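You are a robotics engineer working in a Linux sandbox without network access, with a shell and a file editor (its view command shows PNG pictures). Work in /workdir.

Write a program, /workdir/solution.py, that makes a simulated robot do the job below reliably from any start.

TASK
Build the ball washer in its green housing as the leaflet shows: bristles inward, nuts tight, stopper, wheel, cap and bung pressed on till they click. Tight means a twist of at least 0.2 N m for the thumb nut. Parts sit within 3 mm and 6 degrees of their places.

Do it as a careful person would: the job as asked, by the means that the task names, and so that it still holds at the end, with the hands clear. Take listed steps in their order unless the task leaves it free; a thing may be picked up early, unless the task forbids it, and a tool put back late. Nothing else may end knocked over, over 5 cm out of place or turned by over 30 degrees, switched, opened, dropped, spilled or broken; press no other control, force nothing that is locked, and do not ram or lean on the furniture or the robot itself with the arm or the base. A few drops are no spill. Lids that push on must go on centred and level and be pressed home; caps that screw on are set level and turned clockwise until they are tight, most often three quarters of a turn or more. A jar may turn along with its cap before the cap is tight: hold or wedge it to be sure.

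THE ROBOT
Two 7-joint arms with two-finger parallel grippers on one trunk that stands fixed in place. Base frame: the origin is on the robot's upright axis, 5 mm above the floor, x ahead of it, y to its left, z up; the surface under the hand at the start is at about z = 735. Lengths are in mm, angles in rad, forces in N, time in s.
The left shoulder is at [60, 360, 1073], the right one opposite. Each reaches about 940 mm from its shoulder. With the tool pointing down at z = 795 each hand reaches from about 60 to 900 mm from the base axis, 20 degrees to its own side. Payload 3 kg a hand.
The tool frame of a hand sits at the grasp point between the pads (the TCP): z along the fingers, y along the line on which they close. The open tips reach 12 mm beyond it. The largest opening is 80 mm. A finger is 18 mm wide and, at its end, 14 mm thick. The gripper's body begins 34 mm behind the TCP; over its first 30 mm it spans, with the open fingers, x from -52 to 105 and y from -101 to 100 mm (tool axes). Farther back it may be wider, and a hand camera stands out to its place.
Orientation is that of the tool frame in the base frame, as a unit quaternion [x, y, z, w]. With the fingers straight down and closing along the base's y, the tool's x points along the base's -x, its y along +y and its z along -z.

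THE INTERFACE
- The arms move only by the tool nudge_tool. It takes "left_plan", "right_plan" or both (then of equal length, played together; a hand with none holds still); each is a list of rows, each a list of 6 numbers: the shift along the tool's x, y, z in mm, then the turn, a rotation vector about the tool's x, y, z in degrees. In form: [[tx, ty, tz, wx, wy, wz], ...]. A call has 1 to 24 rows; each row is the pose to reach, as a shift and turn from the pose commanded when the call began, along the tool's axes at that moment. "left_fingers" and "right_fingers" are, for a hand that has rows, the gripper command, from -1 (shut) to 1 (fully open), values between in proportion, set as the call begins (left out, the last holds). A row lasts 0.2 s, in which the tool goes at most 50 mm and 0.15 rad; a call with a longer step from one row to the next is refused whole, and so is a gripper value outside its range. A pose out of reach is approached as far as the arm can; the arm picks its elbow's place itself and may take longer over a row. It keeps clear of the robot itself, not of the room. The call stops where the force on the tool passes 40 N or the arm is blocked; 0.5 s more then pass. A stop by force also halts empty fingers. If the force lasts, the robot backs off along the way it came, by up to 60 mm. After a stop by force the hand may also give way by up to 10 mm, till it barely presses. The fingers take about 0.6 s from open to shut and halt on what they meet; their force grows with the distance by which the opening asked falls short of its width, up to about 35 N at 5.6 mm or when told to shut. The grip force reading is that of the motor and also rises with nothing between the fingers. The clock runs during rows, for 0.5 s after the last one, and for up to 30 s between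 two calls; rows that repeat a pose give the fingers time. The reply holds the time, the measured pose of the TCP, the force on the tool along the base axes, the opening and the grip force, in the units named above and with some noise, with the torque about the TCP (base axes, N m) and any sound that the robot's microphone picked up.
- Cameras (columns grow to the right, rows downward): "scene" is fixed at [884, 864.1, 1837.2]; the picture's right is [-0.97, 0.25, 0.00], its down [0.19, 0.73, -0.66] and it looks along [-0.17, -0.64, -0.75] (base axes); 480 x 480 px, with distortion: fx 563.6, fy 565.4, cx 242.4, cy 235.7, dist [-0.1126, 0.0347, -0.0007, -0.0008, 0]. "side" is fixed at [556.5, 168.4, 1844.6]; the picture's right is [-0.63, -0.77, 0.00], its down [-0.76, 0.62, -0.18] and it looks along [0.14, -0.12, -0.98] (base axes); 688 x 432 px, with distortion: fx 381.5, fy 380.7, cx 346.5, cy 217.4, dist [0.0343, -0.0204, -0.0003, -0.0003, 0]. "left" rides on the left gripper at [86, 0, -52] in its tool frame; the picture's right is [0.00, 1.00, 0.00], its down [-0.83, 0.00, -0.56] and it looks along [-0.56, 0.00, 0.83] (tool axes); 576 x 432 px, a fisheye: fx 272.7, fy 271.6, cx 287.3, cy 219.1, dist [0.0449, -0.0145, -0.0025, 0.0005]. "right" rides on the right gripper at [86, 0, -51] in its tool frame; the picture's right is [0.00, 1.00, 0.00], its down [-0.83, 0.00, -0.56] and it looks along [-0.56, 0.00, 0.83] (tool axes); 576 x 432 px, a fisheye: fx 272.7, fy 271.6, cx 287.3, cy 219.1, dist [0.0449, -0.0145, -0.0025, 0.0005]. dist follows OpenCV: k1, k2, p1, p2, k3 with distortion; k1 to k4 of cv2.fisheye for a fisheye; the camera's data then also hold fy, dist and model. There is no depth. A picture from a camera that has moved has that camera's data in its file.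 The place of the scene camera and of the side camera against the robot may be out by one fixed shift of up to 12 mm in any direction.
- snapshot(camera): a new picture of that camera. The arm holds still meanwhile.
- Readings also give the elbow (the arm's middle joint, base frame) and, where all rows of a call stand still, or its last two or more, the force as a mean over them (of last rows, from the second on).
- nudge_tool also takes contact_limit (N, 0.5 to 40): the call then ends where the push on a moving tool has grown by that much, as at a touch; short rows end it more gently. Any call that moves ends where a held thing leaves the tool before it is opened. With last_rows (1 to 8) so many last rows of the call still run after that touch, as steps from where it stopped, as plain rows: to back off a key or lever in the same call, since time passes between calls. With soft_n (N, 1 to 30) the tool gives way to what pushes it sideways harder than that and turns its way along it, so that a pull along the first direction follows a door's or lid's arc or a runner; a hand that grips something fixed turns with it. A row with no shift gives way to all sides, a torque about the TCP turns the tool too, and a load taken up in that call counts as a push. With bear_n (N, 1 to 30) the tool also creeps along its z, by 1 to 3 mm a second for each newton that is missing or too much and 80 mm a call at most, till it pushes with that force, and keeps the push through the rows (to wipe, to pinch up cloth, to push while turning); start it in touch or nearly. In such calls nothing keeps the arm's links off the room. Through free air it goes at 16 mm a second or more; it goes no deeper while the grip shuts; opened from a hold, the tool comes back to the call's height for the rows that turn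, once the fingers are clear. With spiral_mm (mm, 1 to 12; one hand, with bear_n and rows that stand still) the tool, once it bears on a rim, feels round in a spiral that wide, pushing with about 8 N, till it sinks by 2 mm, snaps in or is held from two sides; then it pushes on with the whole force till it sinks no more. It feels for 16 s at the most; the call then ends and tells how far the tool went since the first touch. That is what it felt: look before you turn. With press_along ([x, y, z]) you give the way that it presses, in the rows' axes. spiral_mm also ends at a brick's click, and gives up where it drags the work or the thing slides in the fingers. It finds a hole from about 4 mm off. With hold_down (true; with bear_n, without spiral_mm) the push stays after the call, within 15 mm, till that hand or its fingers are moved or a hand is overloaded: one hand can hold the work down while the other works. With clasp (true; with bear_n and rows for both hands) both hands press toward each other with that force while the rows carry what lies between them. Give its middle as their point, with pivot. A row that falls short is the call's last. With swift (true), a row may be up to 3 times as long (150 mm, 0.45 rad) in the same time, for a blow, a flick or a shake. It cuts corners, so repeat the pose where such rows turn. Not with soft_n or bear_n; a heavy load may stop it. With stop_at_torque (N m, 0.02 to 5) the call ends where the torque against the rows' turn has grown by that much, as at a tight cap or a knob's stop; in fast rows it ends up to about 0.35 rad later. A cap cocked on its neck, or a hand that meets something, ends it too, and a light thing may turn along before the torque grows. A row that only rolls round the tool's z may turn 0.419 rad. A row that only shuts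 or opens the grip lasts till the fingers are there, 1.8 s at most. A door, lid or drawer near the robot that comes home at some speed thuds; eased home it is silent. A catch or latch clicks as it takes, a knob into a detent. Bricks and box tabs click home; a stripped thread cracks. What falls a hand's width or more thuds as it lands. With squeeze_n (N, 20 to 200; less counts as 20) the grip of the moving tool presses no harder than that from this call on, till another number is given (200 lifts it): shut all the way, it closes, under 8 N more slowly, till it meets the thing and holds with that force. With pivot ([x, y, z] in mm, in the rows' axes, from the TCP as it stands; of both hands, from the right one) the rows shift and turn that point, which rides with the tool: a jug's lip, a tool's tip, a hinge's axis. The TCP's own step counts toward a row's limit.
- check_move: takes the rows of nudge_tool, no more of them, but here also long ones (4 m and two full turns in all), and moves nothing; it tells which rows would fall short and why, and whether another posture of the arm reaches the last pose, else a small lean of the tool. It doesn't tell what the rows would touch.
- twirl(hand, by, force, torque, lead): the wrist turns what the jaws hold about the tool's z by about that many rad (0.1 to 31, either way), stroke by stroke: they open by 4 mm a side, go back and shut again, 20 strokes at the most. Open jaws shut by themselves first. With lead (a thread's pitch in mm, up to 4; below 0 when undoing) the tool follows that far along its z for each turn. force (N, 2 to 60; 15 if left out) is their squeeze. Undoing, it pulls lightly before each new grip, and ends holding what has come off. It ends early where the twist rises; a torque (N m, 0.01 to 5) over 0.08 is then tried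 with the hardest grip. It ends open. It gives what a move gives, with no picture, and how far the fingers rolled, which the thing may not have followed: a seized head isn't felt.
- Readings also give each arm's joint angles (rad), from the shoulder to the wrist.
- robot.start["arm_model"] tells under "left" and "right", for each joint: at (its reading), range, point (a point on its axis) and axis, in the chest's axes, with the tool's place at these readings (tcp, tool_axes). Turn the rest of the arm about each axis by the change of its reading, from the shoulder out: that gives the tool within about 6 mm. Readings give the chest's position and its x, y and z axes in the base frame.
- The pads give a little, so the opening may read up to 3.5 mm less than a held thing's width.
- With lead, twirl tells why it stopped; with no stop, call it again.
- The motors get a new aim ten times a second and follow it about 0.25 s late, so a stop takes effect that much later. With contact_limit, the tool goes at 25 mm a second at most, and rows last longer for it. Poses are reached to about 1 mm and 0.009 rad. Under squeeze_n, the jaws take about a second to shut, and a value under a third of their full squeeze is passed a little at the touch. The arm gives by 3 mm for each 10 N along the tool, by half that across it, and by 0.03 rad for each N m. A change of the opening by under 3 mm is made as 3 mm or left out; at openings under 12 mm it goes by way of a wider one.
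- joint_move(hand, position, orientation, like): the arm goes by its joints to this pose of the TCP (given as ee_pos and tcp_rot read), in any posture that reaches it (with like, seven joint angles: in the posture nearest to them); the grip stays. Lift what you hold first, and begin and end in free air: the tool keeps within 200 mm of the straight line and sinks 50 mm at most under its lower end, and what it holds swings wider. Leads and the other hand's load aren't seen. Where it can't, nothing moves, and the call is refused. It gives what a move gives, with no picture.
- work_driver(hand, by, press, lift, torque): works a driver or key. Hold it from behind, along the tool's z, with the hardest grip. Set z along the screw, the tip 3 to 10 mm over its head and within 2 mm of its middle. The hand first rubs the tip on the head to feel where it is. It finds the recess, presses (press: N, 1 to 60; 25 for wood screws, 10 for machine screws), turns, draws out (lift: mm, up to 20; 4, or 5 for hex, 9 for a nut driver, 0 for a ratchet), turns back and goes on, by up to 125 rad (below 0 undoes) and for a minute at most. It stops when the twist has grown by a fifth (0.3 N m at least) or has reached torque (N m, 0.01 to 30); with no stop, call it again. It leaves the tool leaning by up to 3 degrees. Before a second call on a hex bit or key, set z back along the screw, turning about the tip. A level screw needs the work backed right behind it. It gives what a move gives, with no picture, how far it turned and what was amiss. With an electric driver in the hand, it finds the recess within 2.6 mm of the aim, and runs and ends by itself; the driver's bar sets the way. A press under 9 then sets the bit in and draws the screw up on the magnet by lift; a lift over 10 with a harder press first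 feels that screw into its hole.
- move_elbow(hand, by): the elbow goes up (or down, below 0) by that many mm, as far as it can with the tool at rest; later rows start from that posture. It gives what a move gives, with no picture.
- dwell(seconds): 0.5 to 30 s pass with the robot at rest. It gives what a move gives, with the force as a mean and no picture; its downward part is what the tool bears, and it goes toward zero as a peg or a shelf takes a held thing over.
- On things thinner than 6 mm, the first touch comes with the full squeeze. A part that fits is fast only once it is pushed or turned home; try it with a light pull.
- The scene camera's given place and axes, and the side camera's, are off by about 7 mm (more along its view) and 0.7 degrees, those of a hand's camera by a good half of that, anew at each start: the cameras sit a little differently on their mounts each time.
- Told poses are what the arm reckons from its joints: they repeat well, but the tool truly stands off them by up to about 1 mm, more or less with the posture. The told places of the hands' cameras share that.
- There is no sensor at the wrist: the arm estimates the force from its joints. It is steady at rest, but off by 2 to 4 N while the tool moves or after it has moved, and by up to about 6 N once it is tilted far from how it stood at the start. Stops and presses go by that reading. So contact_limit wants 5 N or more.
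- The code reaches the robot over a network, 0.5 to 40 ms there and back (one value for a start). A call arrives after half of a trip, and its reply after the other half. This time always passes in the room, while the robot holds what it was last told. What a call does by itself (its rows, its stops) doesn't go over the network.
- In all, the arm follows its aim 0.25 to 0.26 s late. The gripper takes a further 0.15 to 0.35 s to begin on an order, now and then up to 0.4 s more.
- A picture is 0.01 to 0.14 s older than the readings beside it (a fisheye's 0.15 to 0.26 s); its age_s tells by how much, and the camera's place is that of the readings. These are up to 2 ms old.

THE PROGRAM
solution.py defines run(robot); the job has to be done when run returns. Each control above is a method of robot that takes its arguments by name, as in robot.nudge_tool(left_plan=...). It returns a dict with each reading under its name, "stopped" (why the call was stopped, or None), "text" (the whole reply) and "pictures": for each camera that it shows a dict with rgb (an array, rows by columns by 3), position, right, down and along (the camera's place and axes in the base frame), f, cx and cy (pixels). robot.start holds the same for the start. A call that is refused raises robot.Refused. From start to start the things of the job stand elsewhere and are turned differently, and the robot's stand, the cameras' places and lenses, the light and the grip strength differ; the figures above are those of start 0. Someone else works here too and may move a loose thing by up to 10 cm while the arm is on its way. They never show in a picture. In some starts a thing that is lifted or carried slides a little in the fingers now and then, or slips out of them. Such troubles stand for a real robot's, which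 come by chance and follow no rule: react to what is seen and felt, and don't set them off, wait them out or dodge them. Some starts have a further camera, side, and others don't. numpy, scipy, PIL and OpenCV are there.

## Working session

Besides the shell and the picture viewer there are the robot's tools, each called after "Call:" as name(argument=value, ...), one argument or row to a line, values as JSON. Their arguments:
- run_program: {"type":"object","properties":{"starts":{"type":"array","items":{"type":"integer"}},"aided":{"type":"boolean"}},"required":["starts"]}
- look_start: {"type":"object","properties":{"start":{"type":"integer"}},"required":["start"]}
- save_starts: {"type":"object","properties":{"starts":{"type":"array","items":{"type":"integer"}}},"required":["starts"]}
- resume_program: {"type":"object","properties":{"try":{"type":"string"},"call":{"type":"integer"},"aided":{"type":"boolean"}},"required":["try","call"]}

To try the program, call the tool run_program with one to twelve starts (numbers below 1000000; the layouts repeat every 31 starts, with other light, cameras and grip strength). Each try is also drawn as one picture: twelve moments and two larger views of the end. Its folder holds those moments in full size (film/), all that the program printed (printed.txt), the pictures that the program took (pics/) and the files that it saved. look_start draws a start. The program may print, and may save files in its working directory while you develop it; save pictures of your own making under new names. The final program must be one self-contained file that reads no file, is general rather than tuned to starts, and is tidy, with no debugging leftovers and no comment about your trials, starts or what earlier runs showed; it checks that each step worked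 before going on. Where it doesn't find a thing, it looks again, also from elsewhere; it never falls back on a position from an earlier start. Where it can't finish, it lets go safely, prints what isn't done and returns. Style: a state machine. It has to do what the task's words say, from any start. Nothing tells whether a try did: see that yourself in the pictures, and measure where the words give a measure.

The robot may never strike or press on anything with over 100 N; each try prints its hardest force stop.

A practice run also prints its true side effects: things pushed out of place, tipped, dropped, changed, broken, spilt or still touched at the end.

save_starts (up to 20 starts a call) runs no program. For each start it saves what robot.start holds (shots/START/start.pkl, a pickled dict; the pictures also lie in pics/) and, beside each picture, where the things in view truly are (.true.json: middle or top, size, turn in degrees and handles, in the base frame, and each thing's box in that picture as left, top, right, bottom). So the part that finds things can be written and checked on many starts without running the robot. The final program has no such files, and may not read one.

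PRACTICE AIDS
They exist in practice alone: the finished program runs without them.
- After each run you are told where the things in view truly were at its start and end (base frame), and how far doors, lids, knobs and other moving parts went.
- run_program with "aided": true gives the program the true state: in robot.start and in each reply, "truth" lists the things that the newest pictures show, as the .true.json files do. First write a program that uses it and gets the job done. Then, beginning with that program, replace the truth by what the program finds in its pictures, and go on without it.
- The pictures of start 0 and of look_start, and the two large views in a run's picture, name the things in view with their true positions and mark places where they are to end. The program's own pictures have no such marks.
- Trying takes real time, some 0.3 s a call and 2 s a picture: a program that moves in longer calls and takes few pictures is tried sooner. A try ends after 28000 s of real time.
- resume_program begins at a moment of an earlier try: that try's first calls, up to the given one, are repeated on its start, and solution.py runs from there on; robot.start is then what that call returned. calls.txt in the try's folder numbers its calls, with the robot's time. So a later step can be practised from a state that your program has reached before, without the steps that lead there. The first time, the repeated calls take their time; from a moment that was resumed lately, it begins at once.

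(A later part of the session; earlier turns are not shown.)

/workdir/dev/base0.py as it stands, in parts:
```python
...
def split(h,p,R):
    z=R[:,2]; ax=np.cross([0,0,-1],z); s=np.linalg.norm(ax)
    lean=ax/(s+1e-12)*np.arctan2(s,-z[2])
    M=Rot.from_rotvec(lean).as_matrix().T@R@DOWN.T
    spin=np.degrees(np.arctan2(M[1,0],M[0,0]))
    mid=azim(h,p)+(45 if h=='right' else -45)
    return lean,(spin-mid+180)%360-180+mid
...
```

Call:
run_program(
  starts=[160,161,162,163,164,165,166,167,168,169,170,183],
)

```text
start 160: the program ran to its end; ended at 2526 s after 1440 calls; force stops 0; side effects: none; picture: runs/037_start160/film.png
truly, at the start (base frame, mm): floor brush middle [658.0, 428.0, 759.0], turned -99.0 degrees; stiff brush middle [641.0, -198.0, 782.0], turned -91.0 degrees; soft brush middle [639.0, -292.0, 782.0], turned -91.0 degrees; stiff brush middle [640.0, -245.0, 782.0], turned -91.0 degrees; soft brush middle [638.0, -339.0, 782.0], turned -91.0 degrees; stiff brush middle [636.0, -433.0, 782.0], turned -91.0 degrees; soft brush middle [637.0, -386.0, 782.0], turned -91.0 degrees; rotor brush middle [738.0, -408.0, 789.0], turned -75.0 degrees; seal ring middle [812.0, -225.0, 750.0], turned -92.0 degrees; washer cover middle [841.0, 307.0, 766.0], turned -92.0 degrees; bearing bush middle [601.0, 213.0, 764.0], turned -87.0 degrees; towel post middle [647.0, 298.0, 800.0], turned -87.0 degrees; groove brush middle [651.0, 223.0, 789.0], turned -87.0 degrees; thumb nut middle [630.0, -137.0, 752.0], turned -109.0 degrees; thumb nut middle [546.0, -141.0, 752.0], turned -115.0 degrees; thumb nut middle [541.0, -203.0, 752.0], turned -124.0 degrees
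truly, at the end (base frame, mm): floor brush middle [754.0, 11.0, 775.0], turned 168.0 degrees; stiff brush middle [811.0, 38.0, 793.0], turned -64.0 degrees; soft brush middle [759.0, 74.0, 793.0], turned -4.0 degrees; stiff brush middle [750.0, -52.0, 793.0], turned 176.0 degrees; soft brush middle [806.0, -25.0, 793.0], turned -124.0 degrees; stiff brush middle [703.0, 46.0, 793.0], turned 56.0 degrees; soft brush middle [698.0, -17.0, 793.0], turned 116.0 degrees; rotor brush middle [755.0, 11.0, 833.0], turned -42.0 degrees; seal ring middle [754.0, 11.0, 802.0], turned -66.0 degrees; washer cover middle [768.0, 10.0, 827.0], turned -95.0 degrees; bearing bush middle [756.0, 11.0, 845.0], turned 146.0 degrees; towel post middle [838.0, -96.0, 805.0], turned -157.0 degrees; groove brush middle [646.0, -73.0, 794.0], turned -125.0 degrees; thumb nut middle [720.0, 104.0, 840.0], turned -57.0 degrees; thumb nut middle [853.0, 3.0, 840.0], turned 59.0 degrees; thumb nut middle [706.0, -75.0, 840.0], turned -7.0 degrees
approach (cover): it is no longer where it was
carry (cover): it slipped out of the fingers
carry (thumb nut): it slipped out of the fingers
The ball washer is built.

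start 161: the program ran to its end; ended at 2389 s after 1360 calls; force stops 0; side effects: none; picture: runs/037_start161/film.png
truly, at the start (base frame, mm): floor brush middle [593.0, 556.0, 750.0], turned -83.0 degrees; stiff brush middle [685.0, -67.0, 773.0], turned -83.0 degrees; soft brush middle [697.0, -160.0, 773.0], turned -83.0 degrees; stiff brush middle [691.0, -114.0, 773.0], turned -83.0 degrees; soft brush middle [702.0, -207.0, 773.0], turned -83.0 degrees; stiff brush middle [714.0, -300.0, 773.0], turned -83.0 degrees; soft brush middle [708.0, -254.0, 773.0], turned -83.0 degrees; rotor brush middle [773.0, -286.0, 780.0], turned -87.0 degrees; seal ring middle [840.0, -116.0, 740.0], turned -94.0 degrees; washer cover middle [798.0, 459.0, 757.0], turned -75.0 degrees; bearing bush middle [550.0, 292.0, 755.0], turned -87.0 degrees; towel post middle [596.0, 376.0, 791.0], turned -87.0 degrees; groove brush middle [600.0, 301.0, 780.0], turned -87.0 degrees; thumb nut middle [599.0, 10.0, 743.0], turned -83.0 degrees; thumb nut middle [584.0, -42.0, 743.0], turned -53.0 degrees; thumb nut middle [583.0, -151.0, 743.0], turned -89.0 degrees
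truly, at the end (base frame, mm): floor brush middle [742.0, 131.0, 766.0], turned -174.0 degrees; stiff brush middle [792.0, 169.0, 784.0], turned -53.0 degrees; soft brush middle [733.0, 194.0, 784.0], turned 7.0 degrees; stiff brush middle [683.0, 156.0, 784.0], turned 68.0 degrees; soft brush middle [692.0, 93.0, 784.0], turned 127.0 degrees; stiff brush middle [750.0, 69.0, 784.0], turned -173.0 degrees; soft brush middle [801.0, 107.0, 784.0], turned -113.0 degrees; rotor brush middle [742.0, 132.0, 824.0], turned -55.0 degrees; seal ring middle [742.0, 132.0, 792.0], turned -65.0 degrees; washer cover middle [755.0, 134.0, 818.0], turned -83.0 degrees; bearing bush middle [742.0, 132.0, 835.0], turned 23.0 degrees; towel post middle [846.0, 44.0, 796.0], turned 70.0 degrees; groove brush middle [653.0, 27.0, 785.0], turned -107.0 degrees; thumb nut middle [712.0, 37.0, 830.0], turned -34.0 degrees; thumb nut middle [689.0, 215.0, 830.0], turned 3.0 degrees; thumb nut middle [840.0, 144.0, 830.0], turned -61.0 degrees
approach (cover): it is no longer where it was
The ball washer is built.

start 162: the program ran to its end; ended at 2050 s after 1135 calls; force stops 0; side effects: none; picture: runs/037_start162/film.png
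truly, at the start (base frame, mm): floor brush middle [522.0, 547.0, 756.0], turned -88.0 degrees; stiff brush middle [685.0, -32.0, 779.0], turned -76.0 degrees; soft brush middle [708.0, -123.0, 779.0], turned -76.0 degrees; stiff brush middle [696.0, -78.0, 779.0], turned -76.0 degrees; soft brush middle [719.0, -169.0, 779.0], turned -76.0 degrees; stiff brush middle [742.0, -260.0, 779.0], turned -76.0 degrees; soft brush middle [730.0, -215.0, 779.0], turned -76.0 degrees; rotor brush middle [808.0, -194.0, 786.0], turned -103.0 degrees; seal ring middle [861.0, -35.0, 747.0], turned -67.0 degrees; washer cover middle [831.0, 496.0, 764.0], turned -117.0 degrees; bearing bush middle [523.0, 311.0, 761.0], turned -76.0 degrees; towel post middle [552.0, 402.0, 797.0], turned -76.0 degrees; groove brush middle [570.0, 329.0, 786.0], turned -76.0 degrees; thumb nut middle [604.0, -18.0, 749.0], turned -103.0 degrees; thumb nut middle [594.0, -72.0, 749.0], turned -98.0 degrees; thumb nut middle [634.0, -192.0, 749.0], turned -50.0 degrees
truly, at the end (base frame, mm): floor brush middle [737.0, 178.0, 772.0], turned -176.0 degrees; stiff brush middle [678.0, 198.0, 790.0], turned 71.0 degrees; soft brush middle [726.0, 240.0, 790.0], turned 11.0 degrees; stiff brush middle [785.0, 220.0, 790.0], turned -49.0 degrees; soft brush middle [797.0, 157.0, 790.0], turned -109.0 degrees; stiff brush middle [749.0, 116.0, 790.0], turned -170.0 degrees; soft brush middle [689.0, 137.0, 790.0], turned 131.0 degrees; rotor brush middle [737.0, 177.0, 830.0], turned -76.0 degrees; seal ring middle [737.0, 177.0, 799.0], turned -56.0 degrees; washer cover middle [749.0, 179.0, 825.0], turned -80.0 degrees; bearing bush middle [737.0, 177.0, 842.0], turned 43.0 degrees; towel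 post middle [846.0, 97.0, 802.0], turned 87.0 degrees; groove brush middle [654.0, 68.0, 791.0], turned -101.0 degrees; thumb nut middle [679.0, 258.0, 837.0], turned -82.0 degrees; thumb nut middle [712.0, 82.0, 837.0], turned -63.0 degrees; thumb nut middle [834.0, 196.0, 837.0], turned 12.0 degrees
The ball washer is built.

start 163: the program ran to its end; ended at 2058 s after 1181 calls; force stops 0; side effects: none; picture: runs/037_start163/film.png
truly, at the start (base frame, mm): floor brush middle [564.0, 573.0, 754.0], turned -96.0 degrees; stiff brush middle [702.0, -66.0, 777.0], turned -87.0 degrees; soft brush middle [707.0, -160.0, 777.0], turned -87.0 degrees; stiff brush middle [704.0, -113.0, 777.0], turned -87.0 degrees; soft brush middle [710.0, -207.0, 777.0], turned -87.0 degrees; stiff brush middle [715.0, -301.0, 777.0], turned -87.0 degrees; soft brush middle [712.0, -254.0, 777.0], turned -87.0 degrees; rotor brush middle [795.0, -208.0, 784.0], turned -105.0 degrees; seal ring middle [839.0, -50.0, 745.0], turned -81.0 degrees; washer cover middle [765.0, 480.0, 762.0], turned -82.0 degrees; bearing bush middle [584.0, 315.0, 759.0], turned -74.0 degrees; towel post middle [609.0, 407.0, 795.0], turned -74.0 degrees; groove brush middle [630.0, 335.0, 784.0], turned -74.0 degrees; thumb nut middle [578.0, 88.0, 747.0], turned -59.0 degrees; thumb nut middle [593.0, 15.0, 747.0], turned -67.0 degrees; thumb nut middle [674.0, -8.0, 747.0], turned -100.0 degrees
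truly, at the end (base frame, mm): floor brush middle [747.0, 169.0, 770.0], turned -178.0 degrees; stiff brush middle [689.0, 193.0, 788.0], turned 68.0 degrees; soft brush middle [738.0, 232.0, 788.0], turned 7.0 degrees; stiff brush middle [797.0, 208.0, 788.0], turned -52.0 degrees; soft brush middle [806.0, 147.0, 788.0], turned -112.0 degrees; stiff brush middle [757.0, 108.0, 788.0], turned -172.0 degrees; soft brush middle [697.0, 131.0, 788.0], turned 128.0 degrees; rotor brush middle [748.0, 169.0, 828.0], turned -78.0 degrees; seal ring middle [747.0, 170.0, 797.0], turned -43.0 degrees; washer cover middle [759.0, 171.0, 823.0], turned -82.0 degrees; bearing bush middle [747.0, 169.0, 840.0], turned 158.0 degrees; towel post middle [852.0, 84.0, 800.0], turned 88.0 degrees; groove brush middle [660.0, 64.0, 789.0], turned -113.0 degrees; thumb nut middle [845.0, 184.0, 835.0], turned -25.0 degrees; thumb nut middle [718.0, 75.0, 835.0], turned -38.0 degrees; thumb nut middle [693.0, 252.0, 835.0], turned -88.0 degrees
The ball washer is built.

start 164: the program ran to its end; ended at 2187 s after 1317 calls; force stops 0; side effects: none; picture: runs/037_start164/film.png
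truly, at the start (base frame, mm): floor brush middle [690.0, 348.0, 764.0], turned -100.0 degrees; stiff brush middle [689.0, -213.0, 787.0], turned -100.0 degrees; soft brush middle [672.0, -306.0, 787.0], turned -100.0 degrees; stiff brush middle [681.0, -260.0, 787.0], turned -100.0 degrees; soft brush middle [664.0, -352.0, 787.0], turned -100.0 degrees; stiff brush middle [647.0, -445.0, 787.0], turned -100.0 degrees; soft brush middle [656.0, -398.0, 787.0], turned -100.0 degrees; rotor brush middle [722.0, -460.0, 794.0], turned -100.0 degrees; seal ring middle [849.0, -300.0, 754.0], turned -94.0 degrees; washer cover middle [911.0, 238.0, 771.0], turned -86.0 degrees; bearing bush middle [644.0, 140.0, 769.0], turned -99.0 degrees; towel post middle [706.0, 214.0, 805.0], turned -99.0 degrees; groove brush middle [695.0, 140.0, 794.0], turned -99.0 degrees; thumb nut middle [576.0, -143.0, 757.0], turned -90.0 degrees; thumb nut middle [590.0, -263.0, 757.0], turned -80.0 degrees; thumb nut middle [600.0, -197.0, 757.0], turned -135.0 degrees
truly, at the end (base frame, mm): floor brush middle [788.0, -42.0, 780.0], turned -144.0 degrees; stiff brush middle [845.0, -17.0, 798.0], turned -66.0 degrees; soft brush middle [794.0, 21.0, 798.0], turned -7.0 degrees; stiff brush middle [781.0, -105.0, 798.0], turned 173.0 degrees; soft brush middle [838.0, -80.0, 798.0], turned -128.0 degrees; stiff brush middle [737.0, -4.0, 798.0], turned 54.0 degrees; soft brush middle [729.0, -67.0, 798.0], turned 114.0 degrees; rotor brush middle [788.0, -42.0, 838.0], turned -69.0 degrees; seal ring middle [787.0, -41.0, 806.0], turned -63.0 degrees; washer cover middle [800.0, -42.0, 832.0], turned -97.0 degrees; bearing bush middle [788.0, -41.0, 849.0], turned -119.0 degrees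; towel post middle [868.0, -151.0, 810.0], turned -152.0 degrees; groove brush middle [676.0, -122.0, 799.0], turned -126.0 degrees; thumb nut middle [756.0, 52.0, 844.0], turned -46.0 degrees; thumb nut middle [736.0, -126.0, 844.0], turned -46.0 degrees; thumb nut middle [886.0, -53.0, 844.0], turned 12.0 degrees
The ball washer is built.

start 165: the program ran to its end; ended at 2090 s after 1202 calls; force stops 0; side effects: none; picture: runs/037_start165/film.png
truly, at the start (base frame, mm): floor brush middle [669.0, 308.0, 750.0], turned -100.0 degrees; stiff brush middle [604.0, -312.0, 773.0], turned -105.0 degrees; soft brush middle [580.0, -403.0, 773.0], turned -105.0 degrees; stiff brush middle [592.0, -358.0, 773.0], turned -105.0 degrees; soft brush middle [568.0, -448.0, 773.0], turned -105.0 degrees; stiff brush middle [543.0, -539.0, 773.0], turned -105.0 degrees; soft brush middle [556.0, -494.0, 773.0], turned -105.0 degrees; rotor brush middle [669.0, -478.0, 780.0], turned -87.0 degrees; seal ring middle [752.0, -363.0, 740.0], turned -101.0 degrees; washer cover middle [868.0, 178.0, 757.0], turned -96.0 degrees; bearing bush middle [605.0, 103.0, 755.0], turned -97.0 degrees; towel post middle [665.0, 178.0, 791.0], turned -97.0 degrees; groove brush middle [655.0, 104.0, 780.0], turned -97.0 degrees; thumb nut middle [546.0, -143.0, 743.0], turned -131.0 degrees; thumb nut middle [535.0, -309.0, 743.0], turned -109.0 degrees; thumb nut middle [628.0, -257.0, 743.0], turned -93.0 degrees
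truly, at the end (base frame, mm): floor brush middle [738.0, -105.0, 766.0], turned -118.0 degrees; stiff brush middle [797.0, -85.0, 784.0], turned -72.0 degrees; soft brush middle [784.0, -147.0, 784.0], turned -132.0 degrees; stiff brush middle [725.0, -166.0, 784.0], turned 168.0 degrees; soft brush middle [751.0, -44.0, 784.0], turned -12.0 degrees; stiff brush middle [691.0, -62.0, 784.0], turned 48.0 degrees; soft brush middle [677.0, -124.0, 784.0], turned 108.0 degrees; rotor brush middle [738.0, -105.0, 824.0], turned -61.0 degrees; seal ring middle [737.0, -105.0, 792.0], turned -68.0 degrees; washer cover middle [750.0, -108.0, 818.0], turned -102.0 degrees; bearing bush middle [738.0, -106.0, 836.0], turned 110.0 degrees; towel post middle [807.0, -221.0, 796.0], turned -81.0 degrees; groove brush middle [618.0, -173.0, 785.0], turned -116.0 degrees; thumb nut middle [834.0, -126.0, 831.0], turned -143.0 degrees; thumb nut middle [715.0, -8.0, 831.0], turned -65.0 degrees; thumb nut middle [678.0, -184.0, 831.0], turned -90.0 degrees
approach (seal ring): it is no longer where it was
The ball washer is built.

start 166: the program ran to its end; ended at 2118 s after 1238 calls; force stops 0; side effects: none; picture: runs/037_start166/film.png
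truly, at the start (base frame, mm): floor brush middle [655.0, 403.0, 762.0], turned -73.0 degrees; stiff brush middle [649.0, -217.0, 785.0], turned -94.0 degrees; soft brush middle [644.0, -311.0, 785.0], turned -94.0 degrees; stiff brush middle [646.0, -264.0, 785.0], turned -94.0 degrees; soft brush middle [641.0, -358.0, 785.0], turned -94.0 degrees; stiff brush middle [635.0, -452.0, 785.0], turned -94.0 degrees; soft brush middle [638.0, -405.0, 785.0], turned -94.0 degrees; rotor brush middle [732.0, -448.0, 792.0], turned -73.0 degrees; seal ring middle [778.0, -265.0, 753.0], turned -94.0 degrees; washer cover middle [871.0, 279.0, 770.0], turned -123.0 degrees; bearing bush middle [619.0, 183.0, 767.0], turned -97.0 degrees; towel post middle [678.0, 259.0, 803.0], turned -97.0 degrees; groove brush middle [669.0, 184.0, 792.0], turned -97.0 degrees; thumb nut middle [569.0, -175.0, 755.0], turned -111.0 degrees; thumb nut middle [551.0, -224.0, 755.0], turned -83.0 degrees; thumb nut middle [577.0, -280.0, 755.0], turned -96.0 degrees
truly, at the end (base frame, mm): floor brush middle [746.0, -28.0, 778.0], turned -160.0 degrees; stiff brush middle [741.0, -90.0, 796.0], turned 175.0 degrees; soft brush middle [689.0, -55.0, 796.0], turned 114.0 degrees; stiff brush middle [802.0, 0.0, 796.0], turned -65.0 degrees; soft brush middle [797.0, -63.0, 796.0], turned -125.0 degrees; stiff brush middle [694.0, 9.0, 796.0], turned 55.0 degrees; soft brush middle [751.0, 36.0, 796.0], turned -5.0 degrees; rotor brush middle [745.0, -27.0, 836.0], turned -40.0 degrees; seal ring middle [745.0, -28.0, 805.0], turned -69.0 degrees; washer cover middle [756.0, -29.0, 831.0], turned -95.0 degrees; bearing bush middle [745.0, -28.0, 848.0], turned -73.0 degrees; towel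 post middle [829.0, -134.0, 808.0], turned -164.0 degrees; groove brush middle [637.0, -110.0, 797.0], turned -126.0 degrees; thumb nut middle [711.0, 66.0, 843.0], turned -95.0 degrees; thumb nut middle [844.0, -35.0, 843.0], turned 124.0 degrees; thumb nut middle [696.0, -113.0, 843.0], turned -61.0 degrees
The ball washer is built.

start 167: the program ran to its end; ended at 2136 s after 1229 calls; force stops 0; side effects: none; picture: runs/037_start167/film.png
truly, at the start (base frame, mm): floor brush middle [688.0, 345.0, 752.0], turned -88.0 degrees; stiff brush middle [621.0, -287.0, 775.0], turned -101.0 degrees; soft brush middle [603.0, -380.0, 775.0], turned -101.0 degrees; stiff brush middle [612.0, -334.0, 775.0], turned -101.0 degrees; soft brush middle [594.0, -426.0, 775.0], turned -101.0 degrees; stiff brush middle [576.0, -518.0, 775.0], turned -101.0 degrees; soft brush middle [585.0, -472.0, 775.0], turned -101.0 degrees; rotor brush middle [657.0, -555.0, 782.0], turned -106.0 degrees; seal ring middle [765.0, -364.0, 743.0], turned -116.0 degrees; washer cover middle [919.0, 142.0, 760.0], turned -104.0 degrees; bearing bush middle [607.0, 122.0, 757.0], turned -110.0 degrees; towel post middle [682.0, 182.0, 793.0], turned -110.0 degrees; groove brush middle [657.0, 112.0, 782.0], turned -110.0 degrees; thumb nut middle [557.0, -227.0, 745.0], turned -92.0 degrees; thumb nut middle [533.0, -283.0, 745.0], turned -113.0 degrees; thumb nut middle [542.0, -420.0, 745.0], turned -93.0 degrees
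truly, at the end (base frame, mm): floor brush middle [751.0, -107.0, 768.0], turned -117.0 degrees; stiff brush middle [811.0, -87.0, 786.0], turned -71.0 degrees; soft brush middle [691.0, -128.0, 786.0], turned 109.0 degrees; stiff brush middle [739.0, -169.0, 786.0], turned 169.0 degrees; soft brush middle [799.0, -148.0, 786.0], turned -131.0 degrees; stiff brush middle [704.0, -65.0, 786.0], turned 49.0 degrees; soft brush middle [764.0, -45.0, 786.0], turned -11.0 degrees; rotor brush middle [752.0, -108.0, 826.0], turned -72.0 degrees; seal ring middle [751.0, -107.0, 795.0], turned -90.0 degrees; washer cover middle [762.0, -110.0, 821.0], turned -101.0 degrees; bearing bush middle [751.0, -108.0, 838.0], turned -122.0 degrees; towel post middle [822.0, -224.0, 798.0], turned -92.0 degrees; groove brush middle [634.0, -177.0, 787.0], turned -130.0 degrees; thumb nut middle [728.0, -11.0, 833.0], turned -91.0 degrees; thumb nut middle [693.0, -187.0, 833.0], turned -75.0 degrees; thumb nut middle [848.0, -126.0, 833.0], turned 146.0 degrees
approach (wheel): it is no longer where it was
The ball washer is built.

start 168: the program ran to its end; ended at 2245 s after 1269 calls; force stops 0; side effects: none; picture: runs/037_start168/film.png
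truly, at the start (base frame, mm): floor brush middle [675.0, 330.0, 745.0], turned -93.0 degrees; stiff brush middle [646.0, -248.0, 768.0], turned -102.0 degrees; soft brush middle [626.0, -340.0, 768.0], turned -102.0 degrees; stiff brush middle [636.0, -294.0, 768.0], turned -102.0 degrees; soft brush middle [617.0, -386.0, 768.0], turned -102.0 degrees; stiff brush middle [597.0, -478.0, 768.0], turned -102.0 degrees; soft brush middle [607.0, -432.0, 768.0], turned -102.0 degrees; rotor brush middle [708.0, -464.0, 775.0], turned -100.0 degrees; seal ring middle [783.0, -336.0, 736.0], turned -99.0 degrees; washer cover middle [867.0, 191.0, 753.0], turned -108.0 degrees; bearing bush middle [641.0, 115.0, 750.0], turned -90.0 degrees; towel post middle [691.0, 197.0, 786.0], turned -90.0 degrees; groove brush middle [691.0, 122.0, 775.0], turned -90.0 degrees; thumb nut middle [551.0, -168.0, 738.0], turned -121.0 degrees; thumb nut middle [571.0, -229.0, 738.0], turned -102.0 degrees; thumb nut middle [534.0, -331.0, 738.0], turned -76.0 degrees
truly, at the end (base frame, mm): floor brush middle [756.0, -83.0, 761.0], turned -113.0 degrees; stiff brush middle [745.0, -146.0, 779.0], turned 171.0 degrees; soft brush middle [766.0, -22.0, 779.0], turned -9.0 degrees; stiff brush middle [815.0, -62.0, 779.0], turned -70.0 degrees; soft brush middle [697.0, -106.0, 779.0], turned 111.0 degrees; stiff brush middle [708.0, -43.0, 779.0], turned 50.0 degrees; soft brush middle [804.0, -124.0, 779.0], turned -130.0 degrees; rotor brush middle [756.0, -84.0, 819.0], turned -72.0 degrees; seal ring middle [755.0, -83.0, 788.0], turned -72.0 degrees; washer cover middle [768.0, -85.0, 814.0], turned -100.0 degrees; bearing bush middle [756.0, -83.0, 831.0], turned -100.0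 degrees; towel post middle [829.0, -197.0, 791.0], turned -143.0 degrees; groove brush middle [640.0, -157.0, 780.0], turned -131.0 degrees; thumb nut middle [699.0, -165.0, 826.0], turned -47.0 degrees; thumb nut middle [853.0, -101.0, 826.0], turned 71.0 degrees; thumb nut middle [730.0, 12.0, 826.0], turned -23.0 degrees
carry (seal ring): it slipped out of the fingers
approach (thumb nut): it is no longer where it was
The ball washer is built.

start 169: the program ran to its end; ended at 1998 s after 1182 calls; force stops 0; side effects: none; picture: runs/037_start169/film.png
truly, at the start (base frame, mm): floor brush middle [714.0, 271.0, 749.0], turned -97.0 degrees; stiff brush middle [623.0, -270.0, 772.0], turned -108.0 degrees; soft brush middle [594.0, -359.0, 772.0], turned -108.0 degrees; stiff brush middle [608.0, -314.0, 772.0], turned -108.0 degrees; soft brush middle [579.0, -404.0, 772.0], turned -108.0 degrees; stiff brush middle [550.0, -493.0, 772.0], turned -108.0 degrees; soft brush middle [565.0, -448.0, 772.0], turned -108.0 degrees; rotor brush middle [626.0, -568.0, 779.0], turned -97.0 degrees; seal ring middle [741.0, -375.0, 739.0], turned -103.0 degrees; washer cover middle [872.0, 171.0, 756.0], turned -102.0 degrees; bearing bush middle [618.0, 96.0, 754.0], turned -115.0 degrees; towel post middle [698.0, 148.0, 790.0], turned -115.0 degrees; groove brush middle [666.0, 80.0, 779.0], turned -115.0 degrees; thumb nut middle [512.0, -187.0, 742.0], turned -97.0 degrees; thumb nut middle [527.0, -255.0, 742.0], turned -133.0 degrees; thumb nut middle [503.0, -339.0, 742.0], turned -87.0 degrees
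truly, at the end (base frame, mm): floor brush middle [738.0, -128.0, 765.0], turned -120.0 degrees; stiff brush middle [798.0, -110.0, 783.0], turned -75.0 degrees; soft brush middle [677.0, -144.0, 783.0], turned 105.0 degrees; stiff brush middle [722.0, -188.0, 783.0], turned 165.0 degrees; soft brush middle [753.0, -66.0, 783.0], turned -15.0 degrees; stiff brush middle [693.0, -83.0, 783.0], turned 46.0 degrees; soft brush middle [782.0, -171.0, 783.0], turned -135.0 degrees; rotor brush middle [738.0, -127.0, 823.0], turned -61.0 degrees; seal ring middle [738.0, -127.0, 791.0], turned -73.0 degrees; washer cover middle [750.0, -131.0, 817.0], turned -105.0 degrees; bearing bush middle [739.0, -127.0, 834.0], turned 83.0 degrees; towel post middle [801.0, -247.0, 795.0], turned -97.0 degrees; groove brush middle [615.0, -190.0, 784.0], turned -134.0 degrees; thumb nut middle [674.0, -203.0, 829.0], turned -121.0 degrees; thumb nut middle [720.0, -30.0, 829.0], turned -91.0 degrees; thumb nut middle [833.0, -152.0, 829.0], turned 137.0 degrees
The ball washer is built.

start 170: the program ran to its end; ended at 2244 s after 1277 calls; force stops 1, the hardest at 42 N; side effects: none; picture: runs/037_start170/film.png
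truly, at the start (base frame, mm): floor brush middle [655.0, 354.0, 763.0], turned -88.0 degrees; stiff brush middle [629.0, -251.0, 786.0], turned -93.0 degrees; soft brush middle [625.0, -345.0, 786.0], turned -93.0 degrees; stiff brush middle [627.0, -298.0, 786.0], turned -93.0 degrees; soft brush middle [623.0, -392.0, 786.0], turned -93.0 degrees; stiff brush middle [619.0, -486.0, 786.0], turned -93.0 degrees; soft brush middle [621.0, -439.0, 786.0], turned -93.0 degrees; rotor brush middle [700.0, -462.0, 793.0], turned -86.0 degrees; seal ring middle [835.0, -335.0, 754.0], turned -104.0 degrees; washer cover middle [852.0, 200.0, 771.0], turned -113.0 degrees; bearing bush middle [599.0, 148.0, 768.0], turned -101.0 degrees; towel post middle [664.0, 220.0, 804.0], turned -101.0 degrees; groove brush middle [650.0, 146.0, 793.0], turned -101.0 degrees; thumb nut middle [570.0, -123.0, 756.0], turned -120.0 degrees; thumb nut middle [543.0, -262.0, 756.0], turned -81.0 degrees; thumb nut middle [556.0, -321.0, 756.0], turned -119.0 degrees
truly, at the end (base frame, mm): floor brush middle [752.0, -65.0, 779.0], turned -129.0 degrees; stiff brush middle [743.0, -127.0, 798.0], turned 172.0 degrees; soft brush middle [693.0, -89.0, 798.0], turned 112.0 degrees; stiff brush middle [810.0, -41.0, 798.0], turned -68.0 degrees; soft brush middle [801.0, -103.0, 798.0], turned -127.0 degrees; stiff brush middle [702.0, -26.0, 798.0], turned 52.0 degrees; soft brush middle [760.0, -2.0, 798.0], turned -8.0 degrees; rotor brush middle [751.0, -65.0, 837.0], turned -57.0 degrees; seal ring middle [751.0, -65.0, 806.0], turned -73.0 degrees; washer cover middle [763.0, -67.0, 832.0], turned -98.0 degrees; bearing bush middle [751.0, -65.0, 849.0], turned -120.0 degrees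; towel post middle [829.0, -176.0, 810.0], turned -85.0 degrees; groove brush middle [638.0, -143.0, 799.0], turned -120.0 degrees; thumb nut middle [722.0, 29.0, 844.0], turned -95.0 degrees; thumb nut middle [698.0, -148.0, 844.0], turned -58.0 degrees; thumb nut middle [849.0, -78.0, 844.0], turned 90.0 degrees
approach (floor brush): it is no longer where it was
carry (thumb nut): it slipped out of the fingers
The ball washer is built.

start 183: the program ran to its end; ended at 2399 s after 1372 calls; force stops 0; side effects: none; picture: runs/037_start183/film.png
truly, at the start (base frame, mm): floor brush middle [604.0, 496.0, 749.0], turned -65.0 degrees; stiff brush middle [684.0, -85.0, 772.0], turned -85.0 degrees; soft brush middle [692.0, -178.0, 772.0], turned -85.0 degrees; stiff brush middle [688.0, -131.0, 772.0], turned -85.0 degrees; soft brush middle [696.0, -225.0, 772.0], turned -85.0 degrees; stiff brush middle [704.0, -319.0, 772.0], turned -85.0 degrees; soft brush middle [700.0, -272.0, 772.0], turned -85.0 degrees; rotor brush middle [807.0, -309.0, 779.0], turned -81.0 degrees; seal ring middle [858.0, -137.0, 739.0], turned -69.0 degrees; washer cover middle [803.0, 363.0, 756.0], turned -84.0 degrees; bearing bush middle [593.0, 270.0, 754.0], turned -72.0 degrees; towel post middle [614.0, 363.0, 790.0], turned -72.0 degrees; groove brush middle [638.0, 292.0, 779.0], turned -72.0 degrees; thumb nut middle [591.0, -69.0, 742.0], turned -93.0 degrees; thumb nut middle [625.0, -122.0, 742.0], turned -56.0 degrees; thumb nut middle [605.0, -191.0, 742.0], turned -77.0 degrees
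truly, at the end (base frame, mm): floor brush middle [761.0, 111.0, 765.0], turned -150.0 degrees; stiff brush middle [704.0, 138.0, 783.0], turned 64.0 degrees; soft brush middle [757.0, 173.0, 783.0], turned 4.0 degrees; stiff brush middle [813.0, 146.0, 783.0], turned -57.0 degrees; soft brush middle [708.0, 75.0, 783.0], turned 124.0 degrees; stiff brush middle [766.0, 48.0, 783.0], turned -177.0 degrees; soft brush middle [818.0, 82.0, 783.0], turned -115.0 degrees; rotor brush middle [761.0, 111.0, 823.0], turned -46.0 degrees; seal ring middle [760.0, 111.0, 791.0], turned -42.0 degrees; washer cover middle [774.0, 112.0, 817.0], turned -86.0 degrees; bearing bush middle [761.0, 111.0, 835.0], turned 152.0 degrees; towel post middle [860.0, 17.0, 795.0], turned 86.0 degrees; groove brush middle [666.0, 11.0, 784.0], turned -116.0 degrees; thumb nut middle [712.0, 197.0, 830.0], turned -47.0 degrees; thumb nut middle [726.0, 18.0, 830.0], turned -20.0 degrees; thumb nut middle [859.0, 118.0, 830.0], turned -61.0 degrees
approach (thumb nut): it is no longer where it was
The ball washer is built.
```

```bash
cd /workdir && ls runs/037_start160 runs/037_start160/film; ls runs/037_start160/pics | tail -4; tail -22 runs/037_start160/calls.txt | cut -c1-260; grep -c "" runs/037_start160/calls.txt; grep -i "torque" runs/037_start160/calls.txt | head -5 | cut -c1-300
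python - <<'E'
import glob,cv2,numpy as np
ims=[]
for r in sorted(glob.glob('runs/037_*')):
    f=sorted(glob.glob(r+'/pics/*.png'),key=lambda s:int(s.split('/')[-1].split('_')[0]))[-1]
    im=cv2.imread(f); cv2.putText(im,r[-3:]+' '+f.split('/')[-1],(5,22),0,0.7,(0,255,255),2); ims.append(cv2.resize(im,(480,360)))
cv2.imwrite('v/a.png',np.vstack([np.hstack(ims[i:i+4]) for i in range(0,12,4)]))
E
```

```text
runs/037_start160:
calls.txt
film
film.png
pics
printed.txt
solution.py

runs/037_start160/film:
00_0s.png
01_50s.png
02_108s.png
03_227s.png
04_359s.png
05_560s.png
06_862s.png
07_1073s.png
08_1323s.png
09_1716s.png
10_2115s.png
11_2526s.png
723_left.json
723_left.png
732_left.json
732_left.png
1419 2497.7 s snapshot
1420 2499.1 s nudge_tool
1421 2500.2 s nudge_tool
1422 2501.3 s nudge_tool
1423 2501.3 s snapshot
1424 2502.6 s nudge_tool
1425 2503.7 s nudge_tool
1426 2504.8 s nudge_tool
1427 2506.6 s nudge_tool
1428 2509.1 s nudge_tool
1429 2510.0 s nudge_tool
1430 2511.6 s nudge_tool
1431 2513.7 s nudge_tool
1432 2513.7 s snapshot
1433 2515.3 s nudge_tool
1434 2516.5 s nudge_tool
1435 2517.6 s nudge_tool
1436 2518.7 s nudge_tool
1437 2522.7 s nudge_tool
1438 2523.8 s nudge_tool
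1439 2524.9 s nudge_tool
1440 2526.0 s nudge_tool
1440
```

View /workdir/runs/037_start160/film.png

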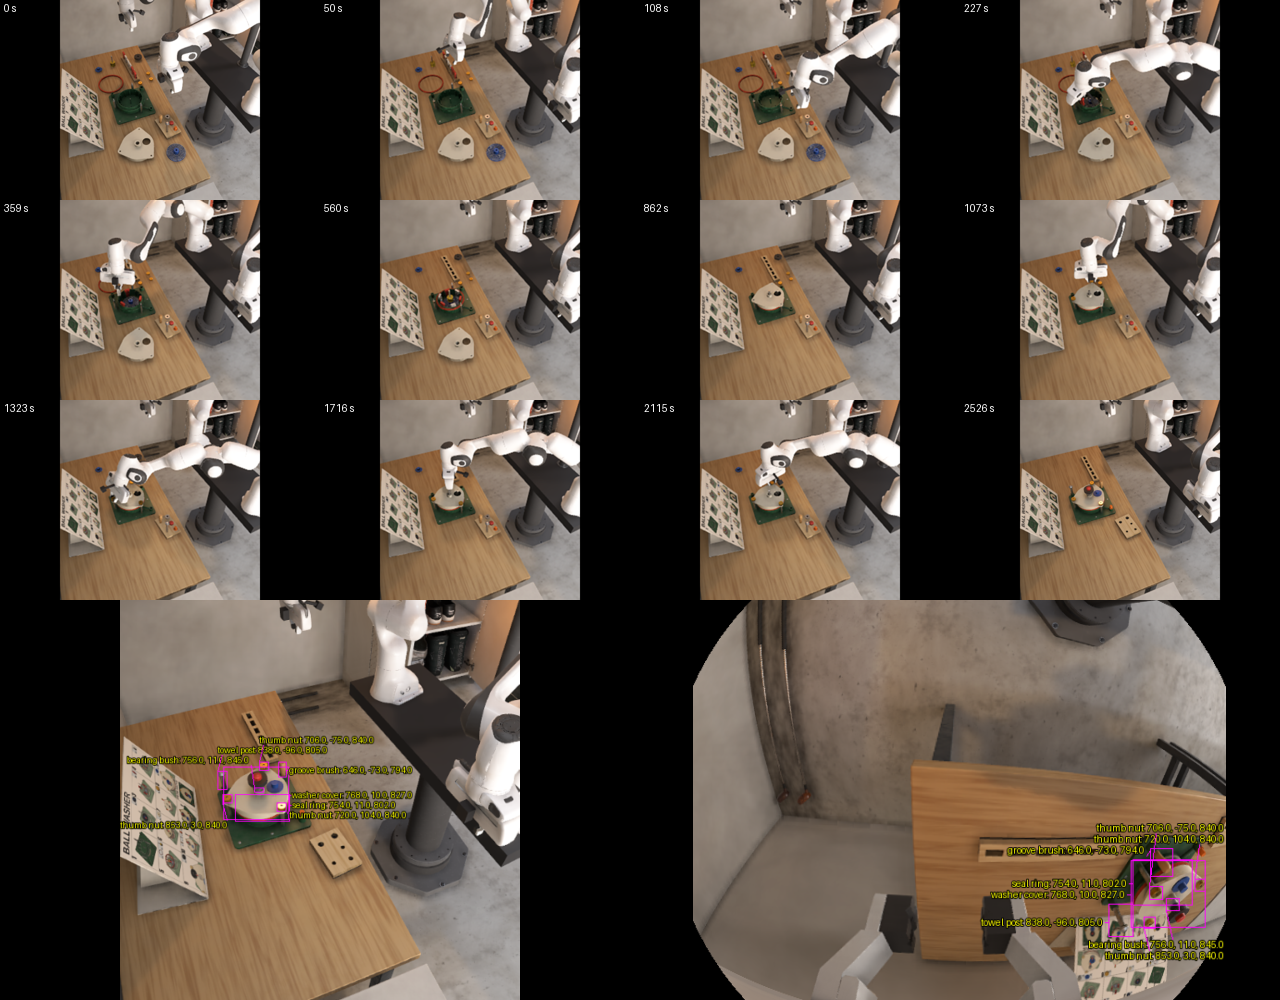

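```bash
cd /workdir && cp v/a.png v/b.png && python - <<'E'
import glob,cv2,numpy as np
ims=[]
for r in sorted(glob.glob('runs/037_*')):
    f=sorted(glob.glob(r+'/film/*.png'))[-1]
    im=cv2.imread(f)
    hsv=cv2.cvtColor(im,cv2.COLOR_BGR2HSV); m=cv2.inRange(hsv,(45,70,20),(90,255,255)); m=cv2.morphologyEx(m,cv2.MORPH_OPEN,np.ones((3,3)))
    ys,xs=np.nonzero(m); cx,cy=(int(np.median(xs)),int(np.median(ys))-25) if len(xs) else (240,240)
    im=cv2.getRectSubPix(im,(180,150),(cx,cy)); im=cv2.resize(im,(450,375),interpolation=cv2.INTER_CUBIC)
    cv2.putText(im,r[-3:],(5,22),0,0.7,(0,255,255),2); ims.append(im)
cv2.imwrite('v/a.png',np.vstack([np.hstack(ims[i:i+4]) for i in range(0,12,4)]))
E
```

```text
(no output)
```

View /workdir/v/a.png

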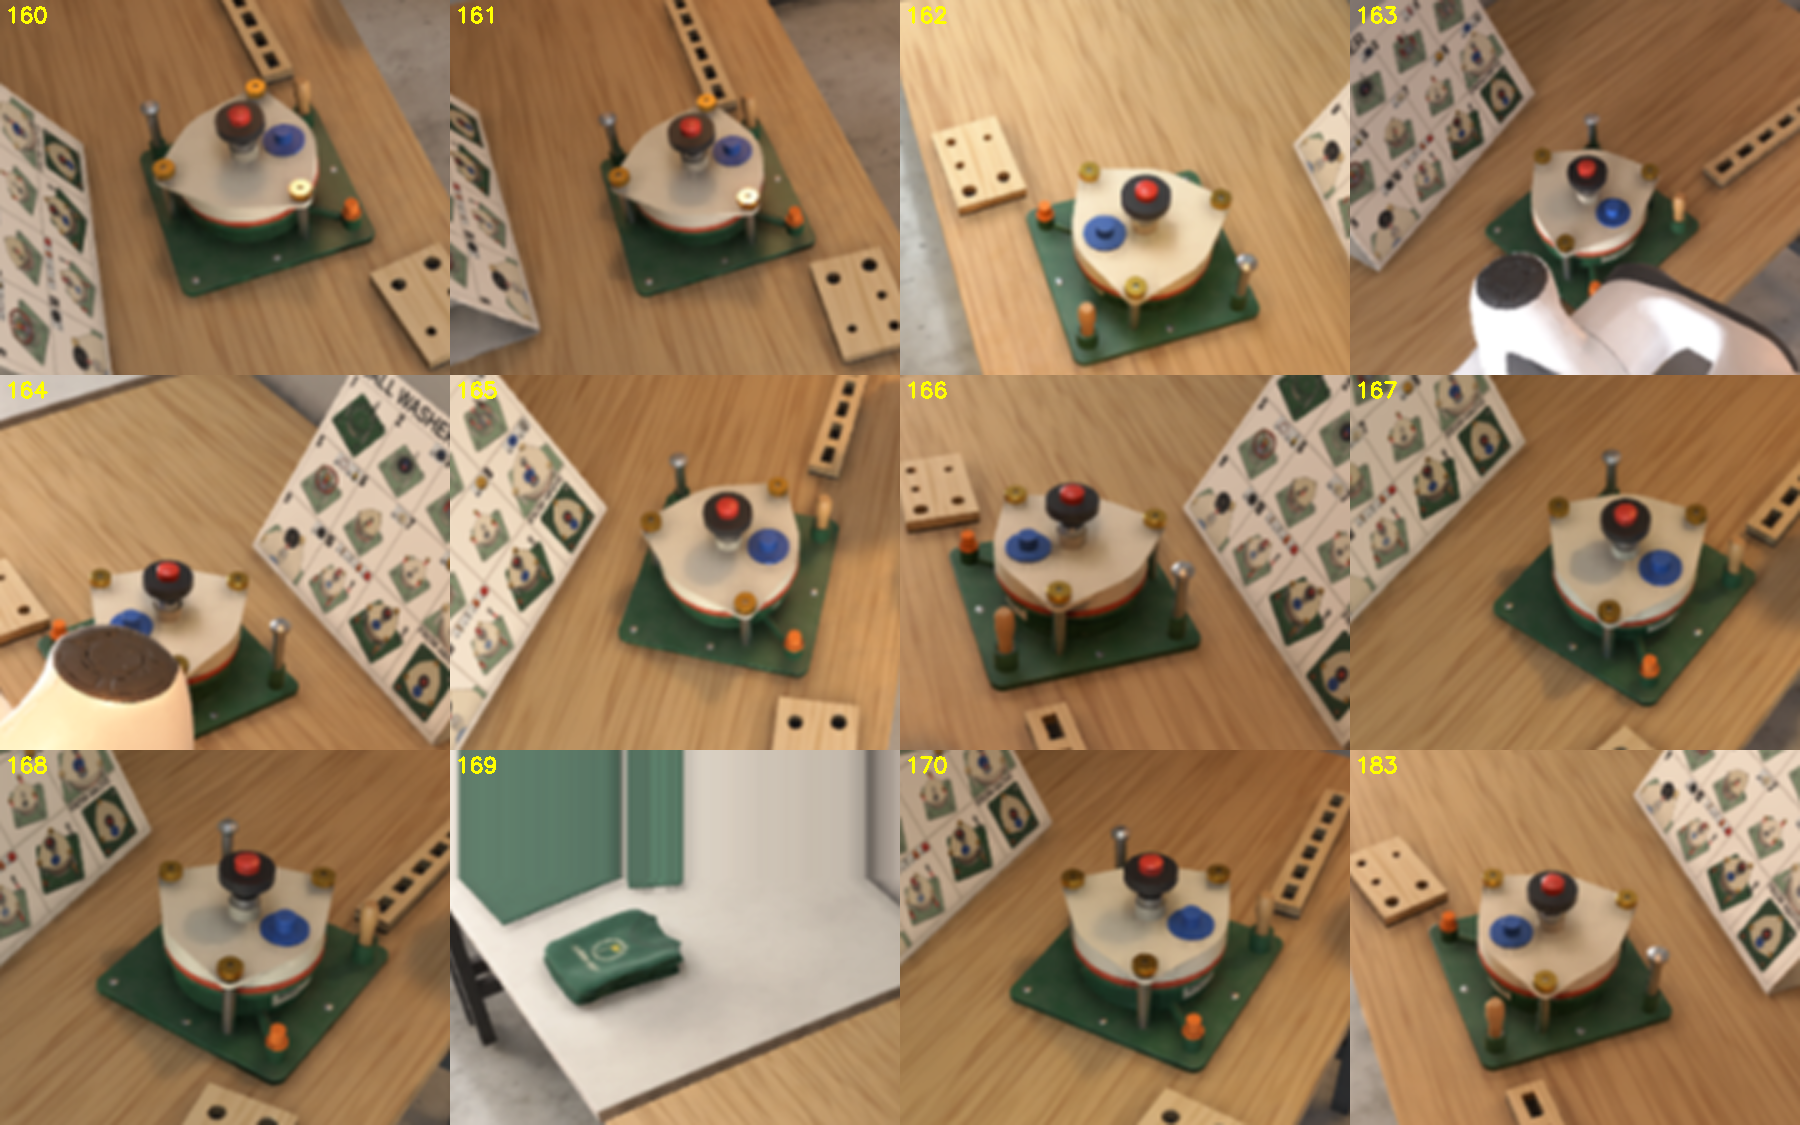

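View /workdir/v/b.png

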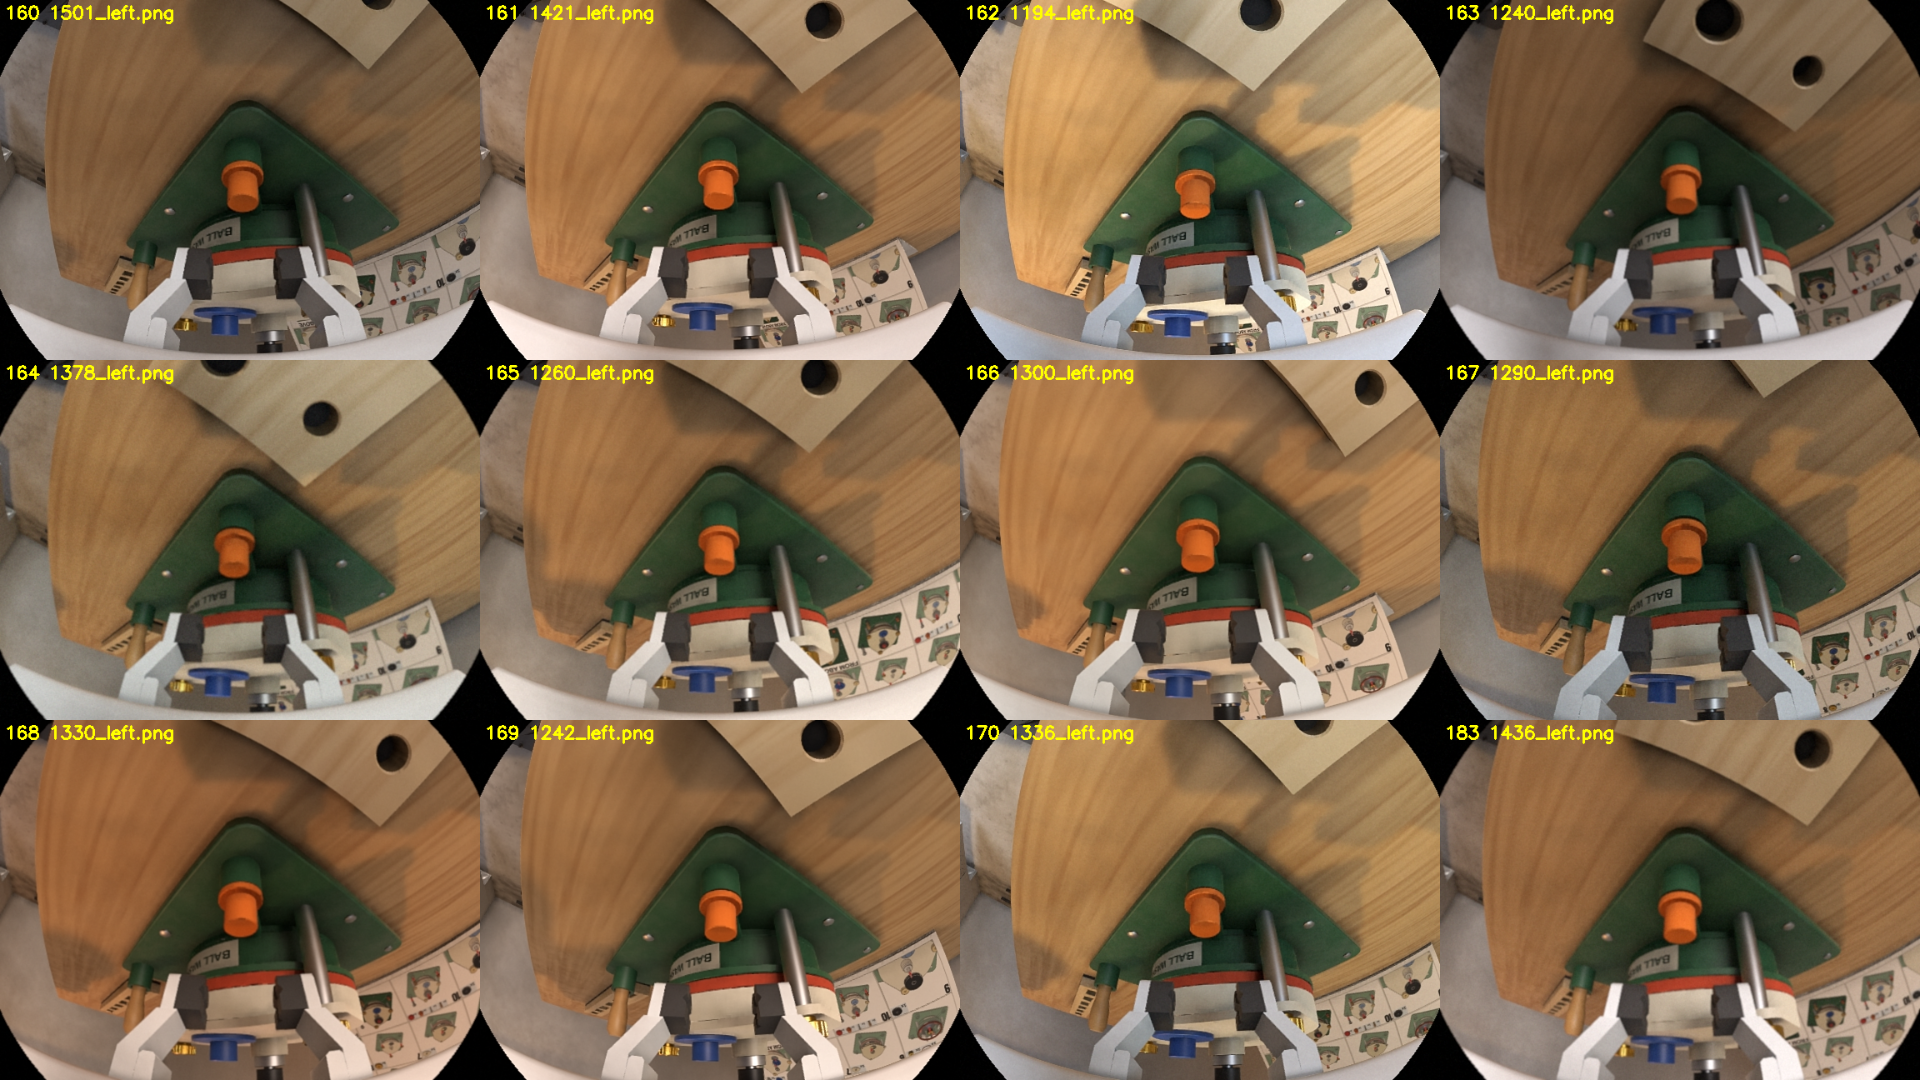

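```bash
cd /workdir && python - <<'E'
import glob,cv2
f=sorted(glob.glob('runs/037_start169/film/*.png'))[-1]
cv2.imwrite('v/a.png',cv2.resize(cv2.imread(f),None,fx=2,fy=2,interpolation=cv2.INTER_CUBIC))
E
md5sum solution.py runs/037_*/solution.py | awk '{print $1}' | uniq -c; cat runs/037_*/printed.txt | sed 's/([a-z ]*)//' | sort | uniq -c
```

```text
     13 2efa9151e61fd8d8f6f2b5882724b9d9
     12 The ball washer is built.
      7 approach : it is no longer where it was
      4 carry : it slipped out of the fingers
```

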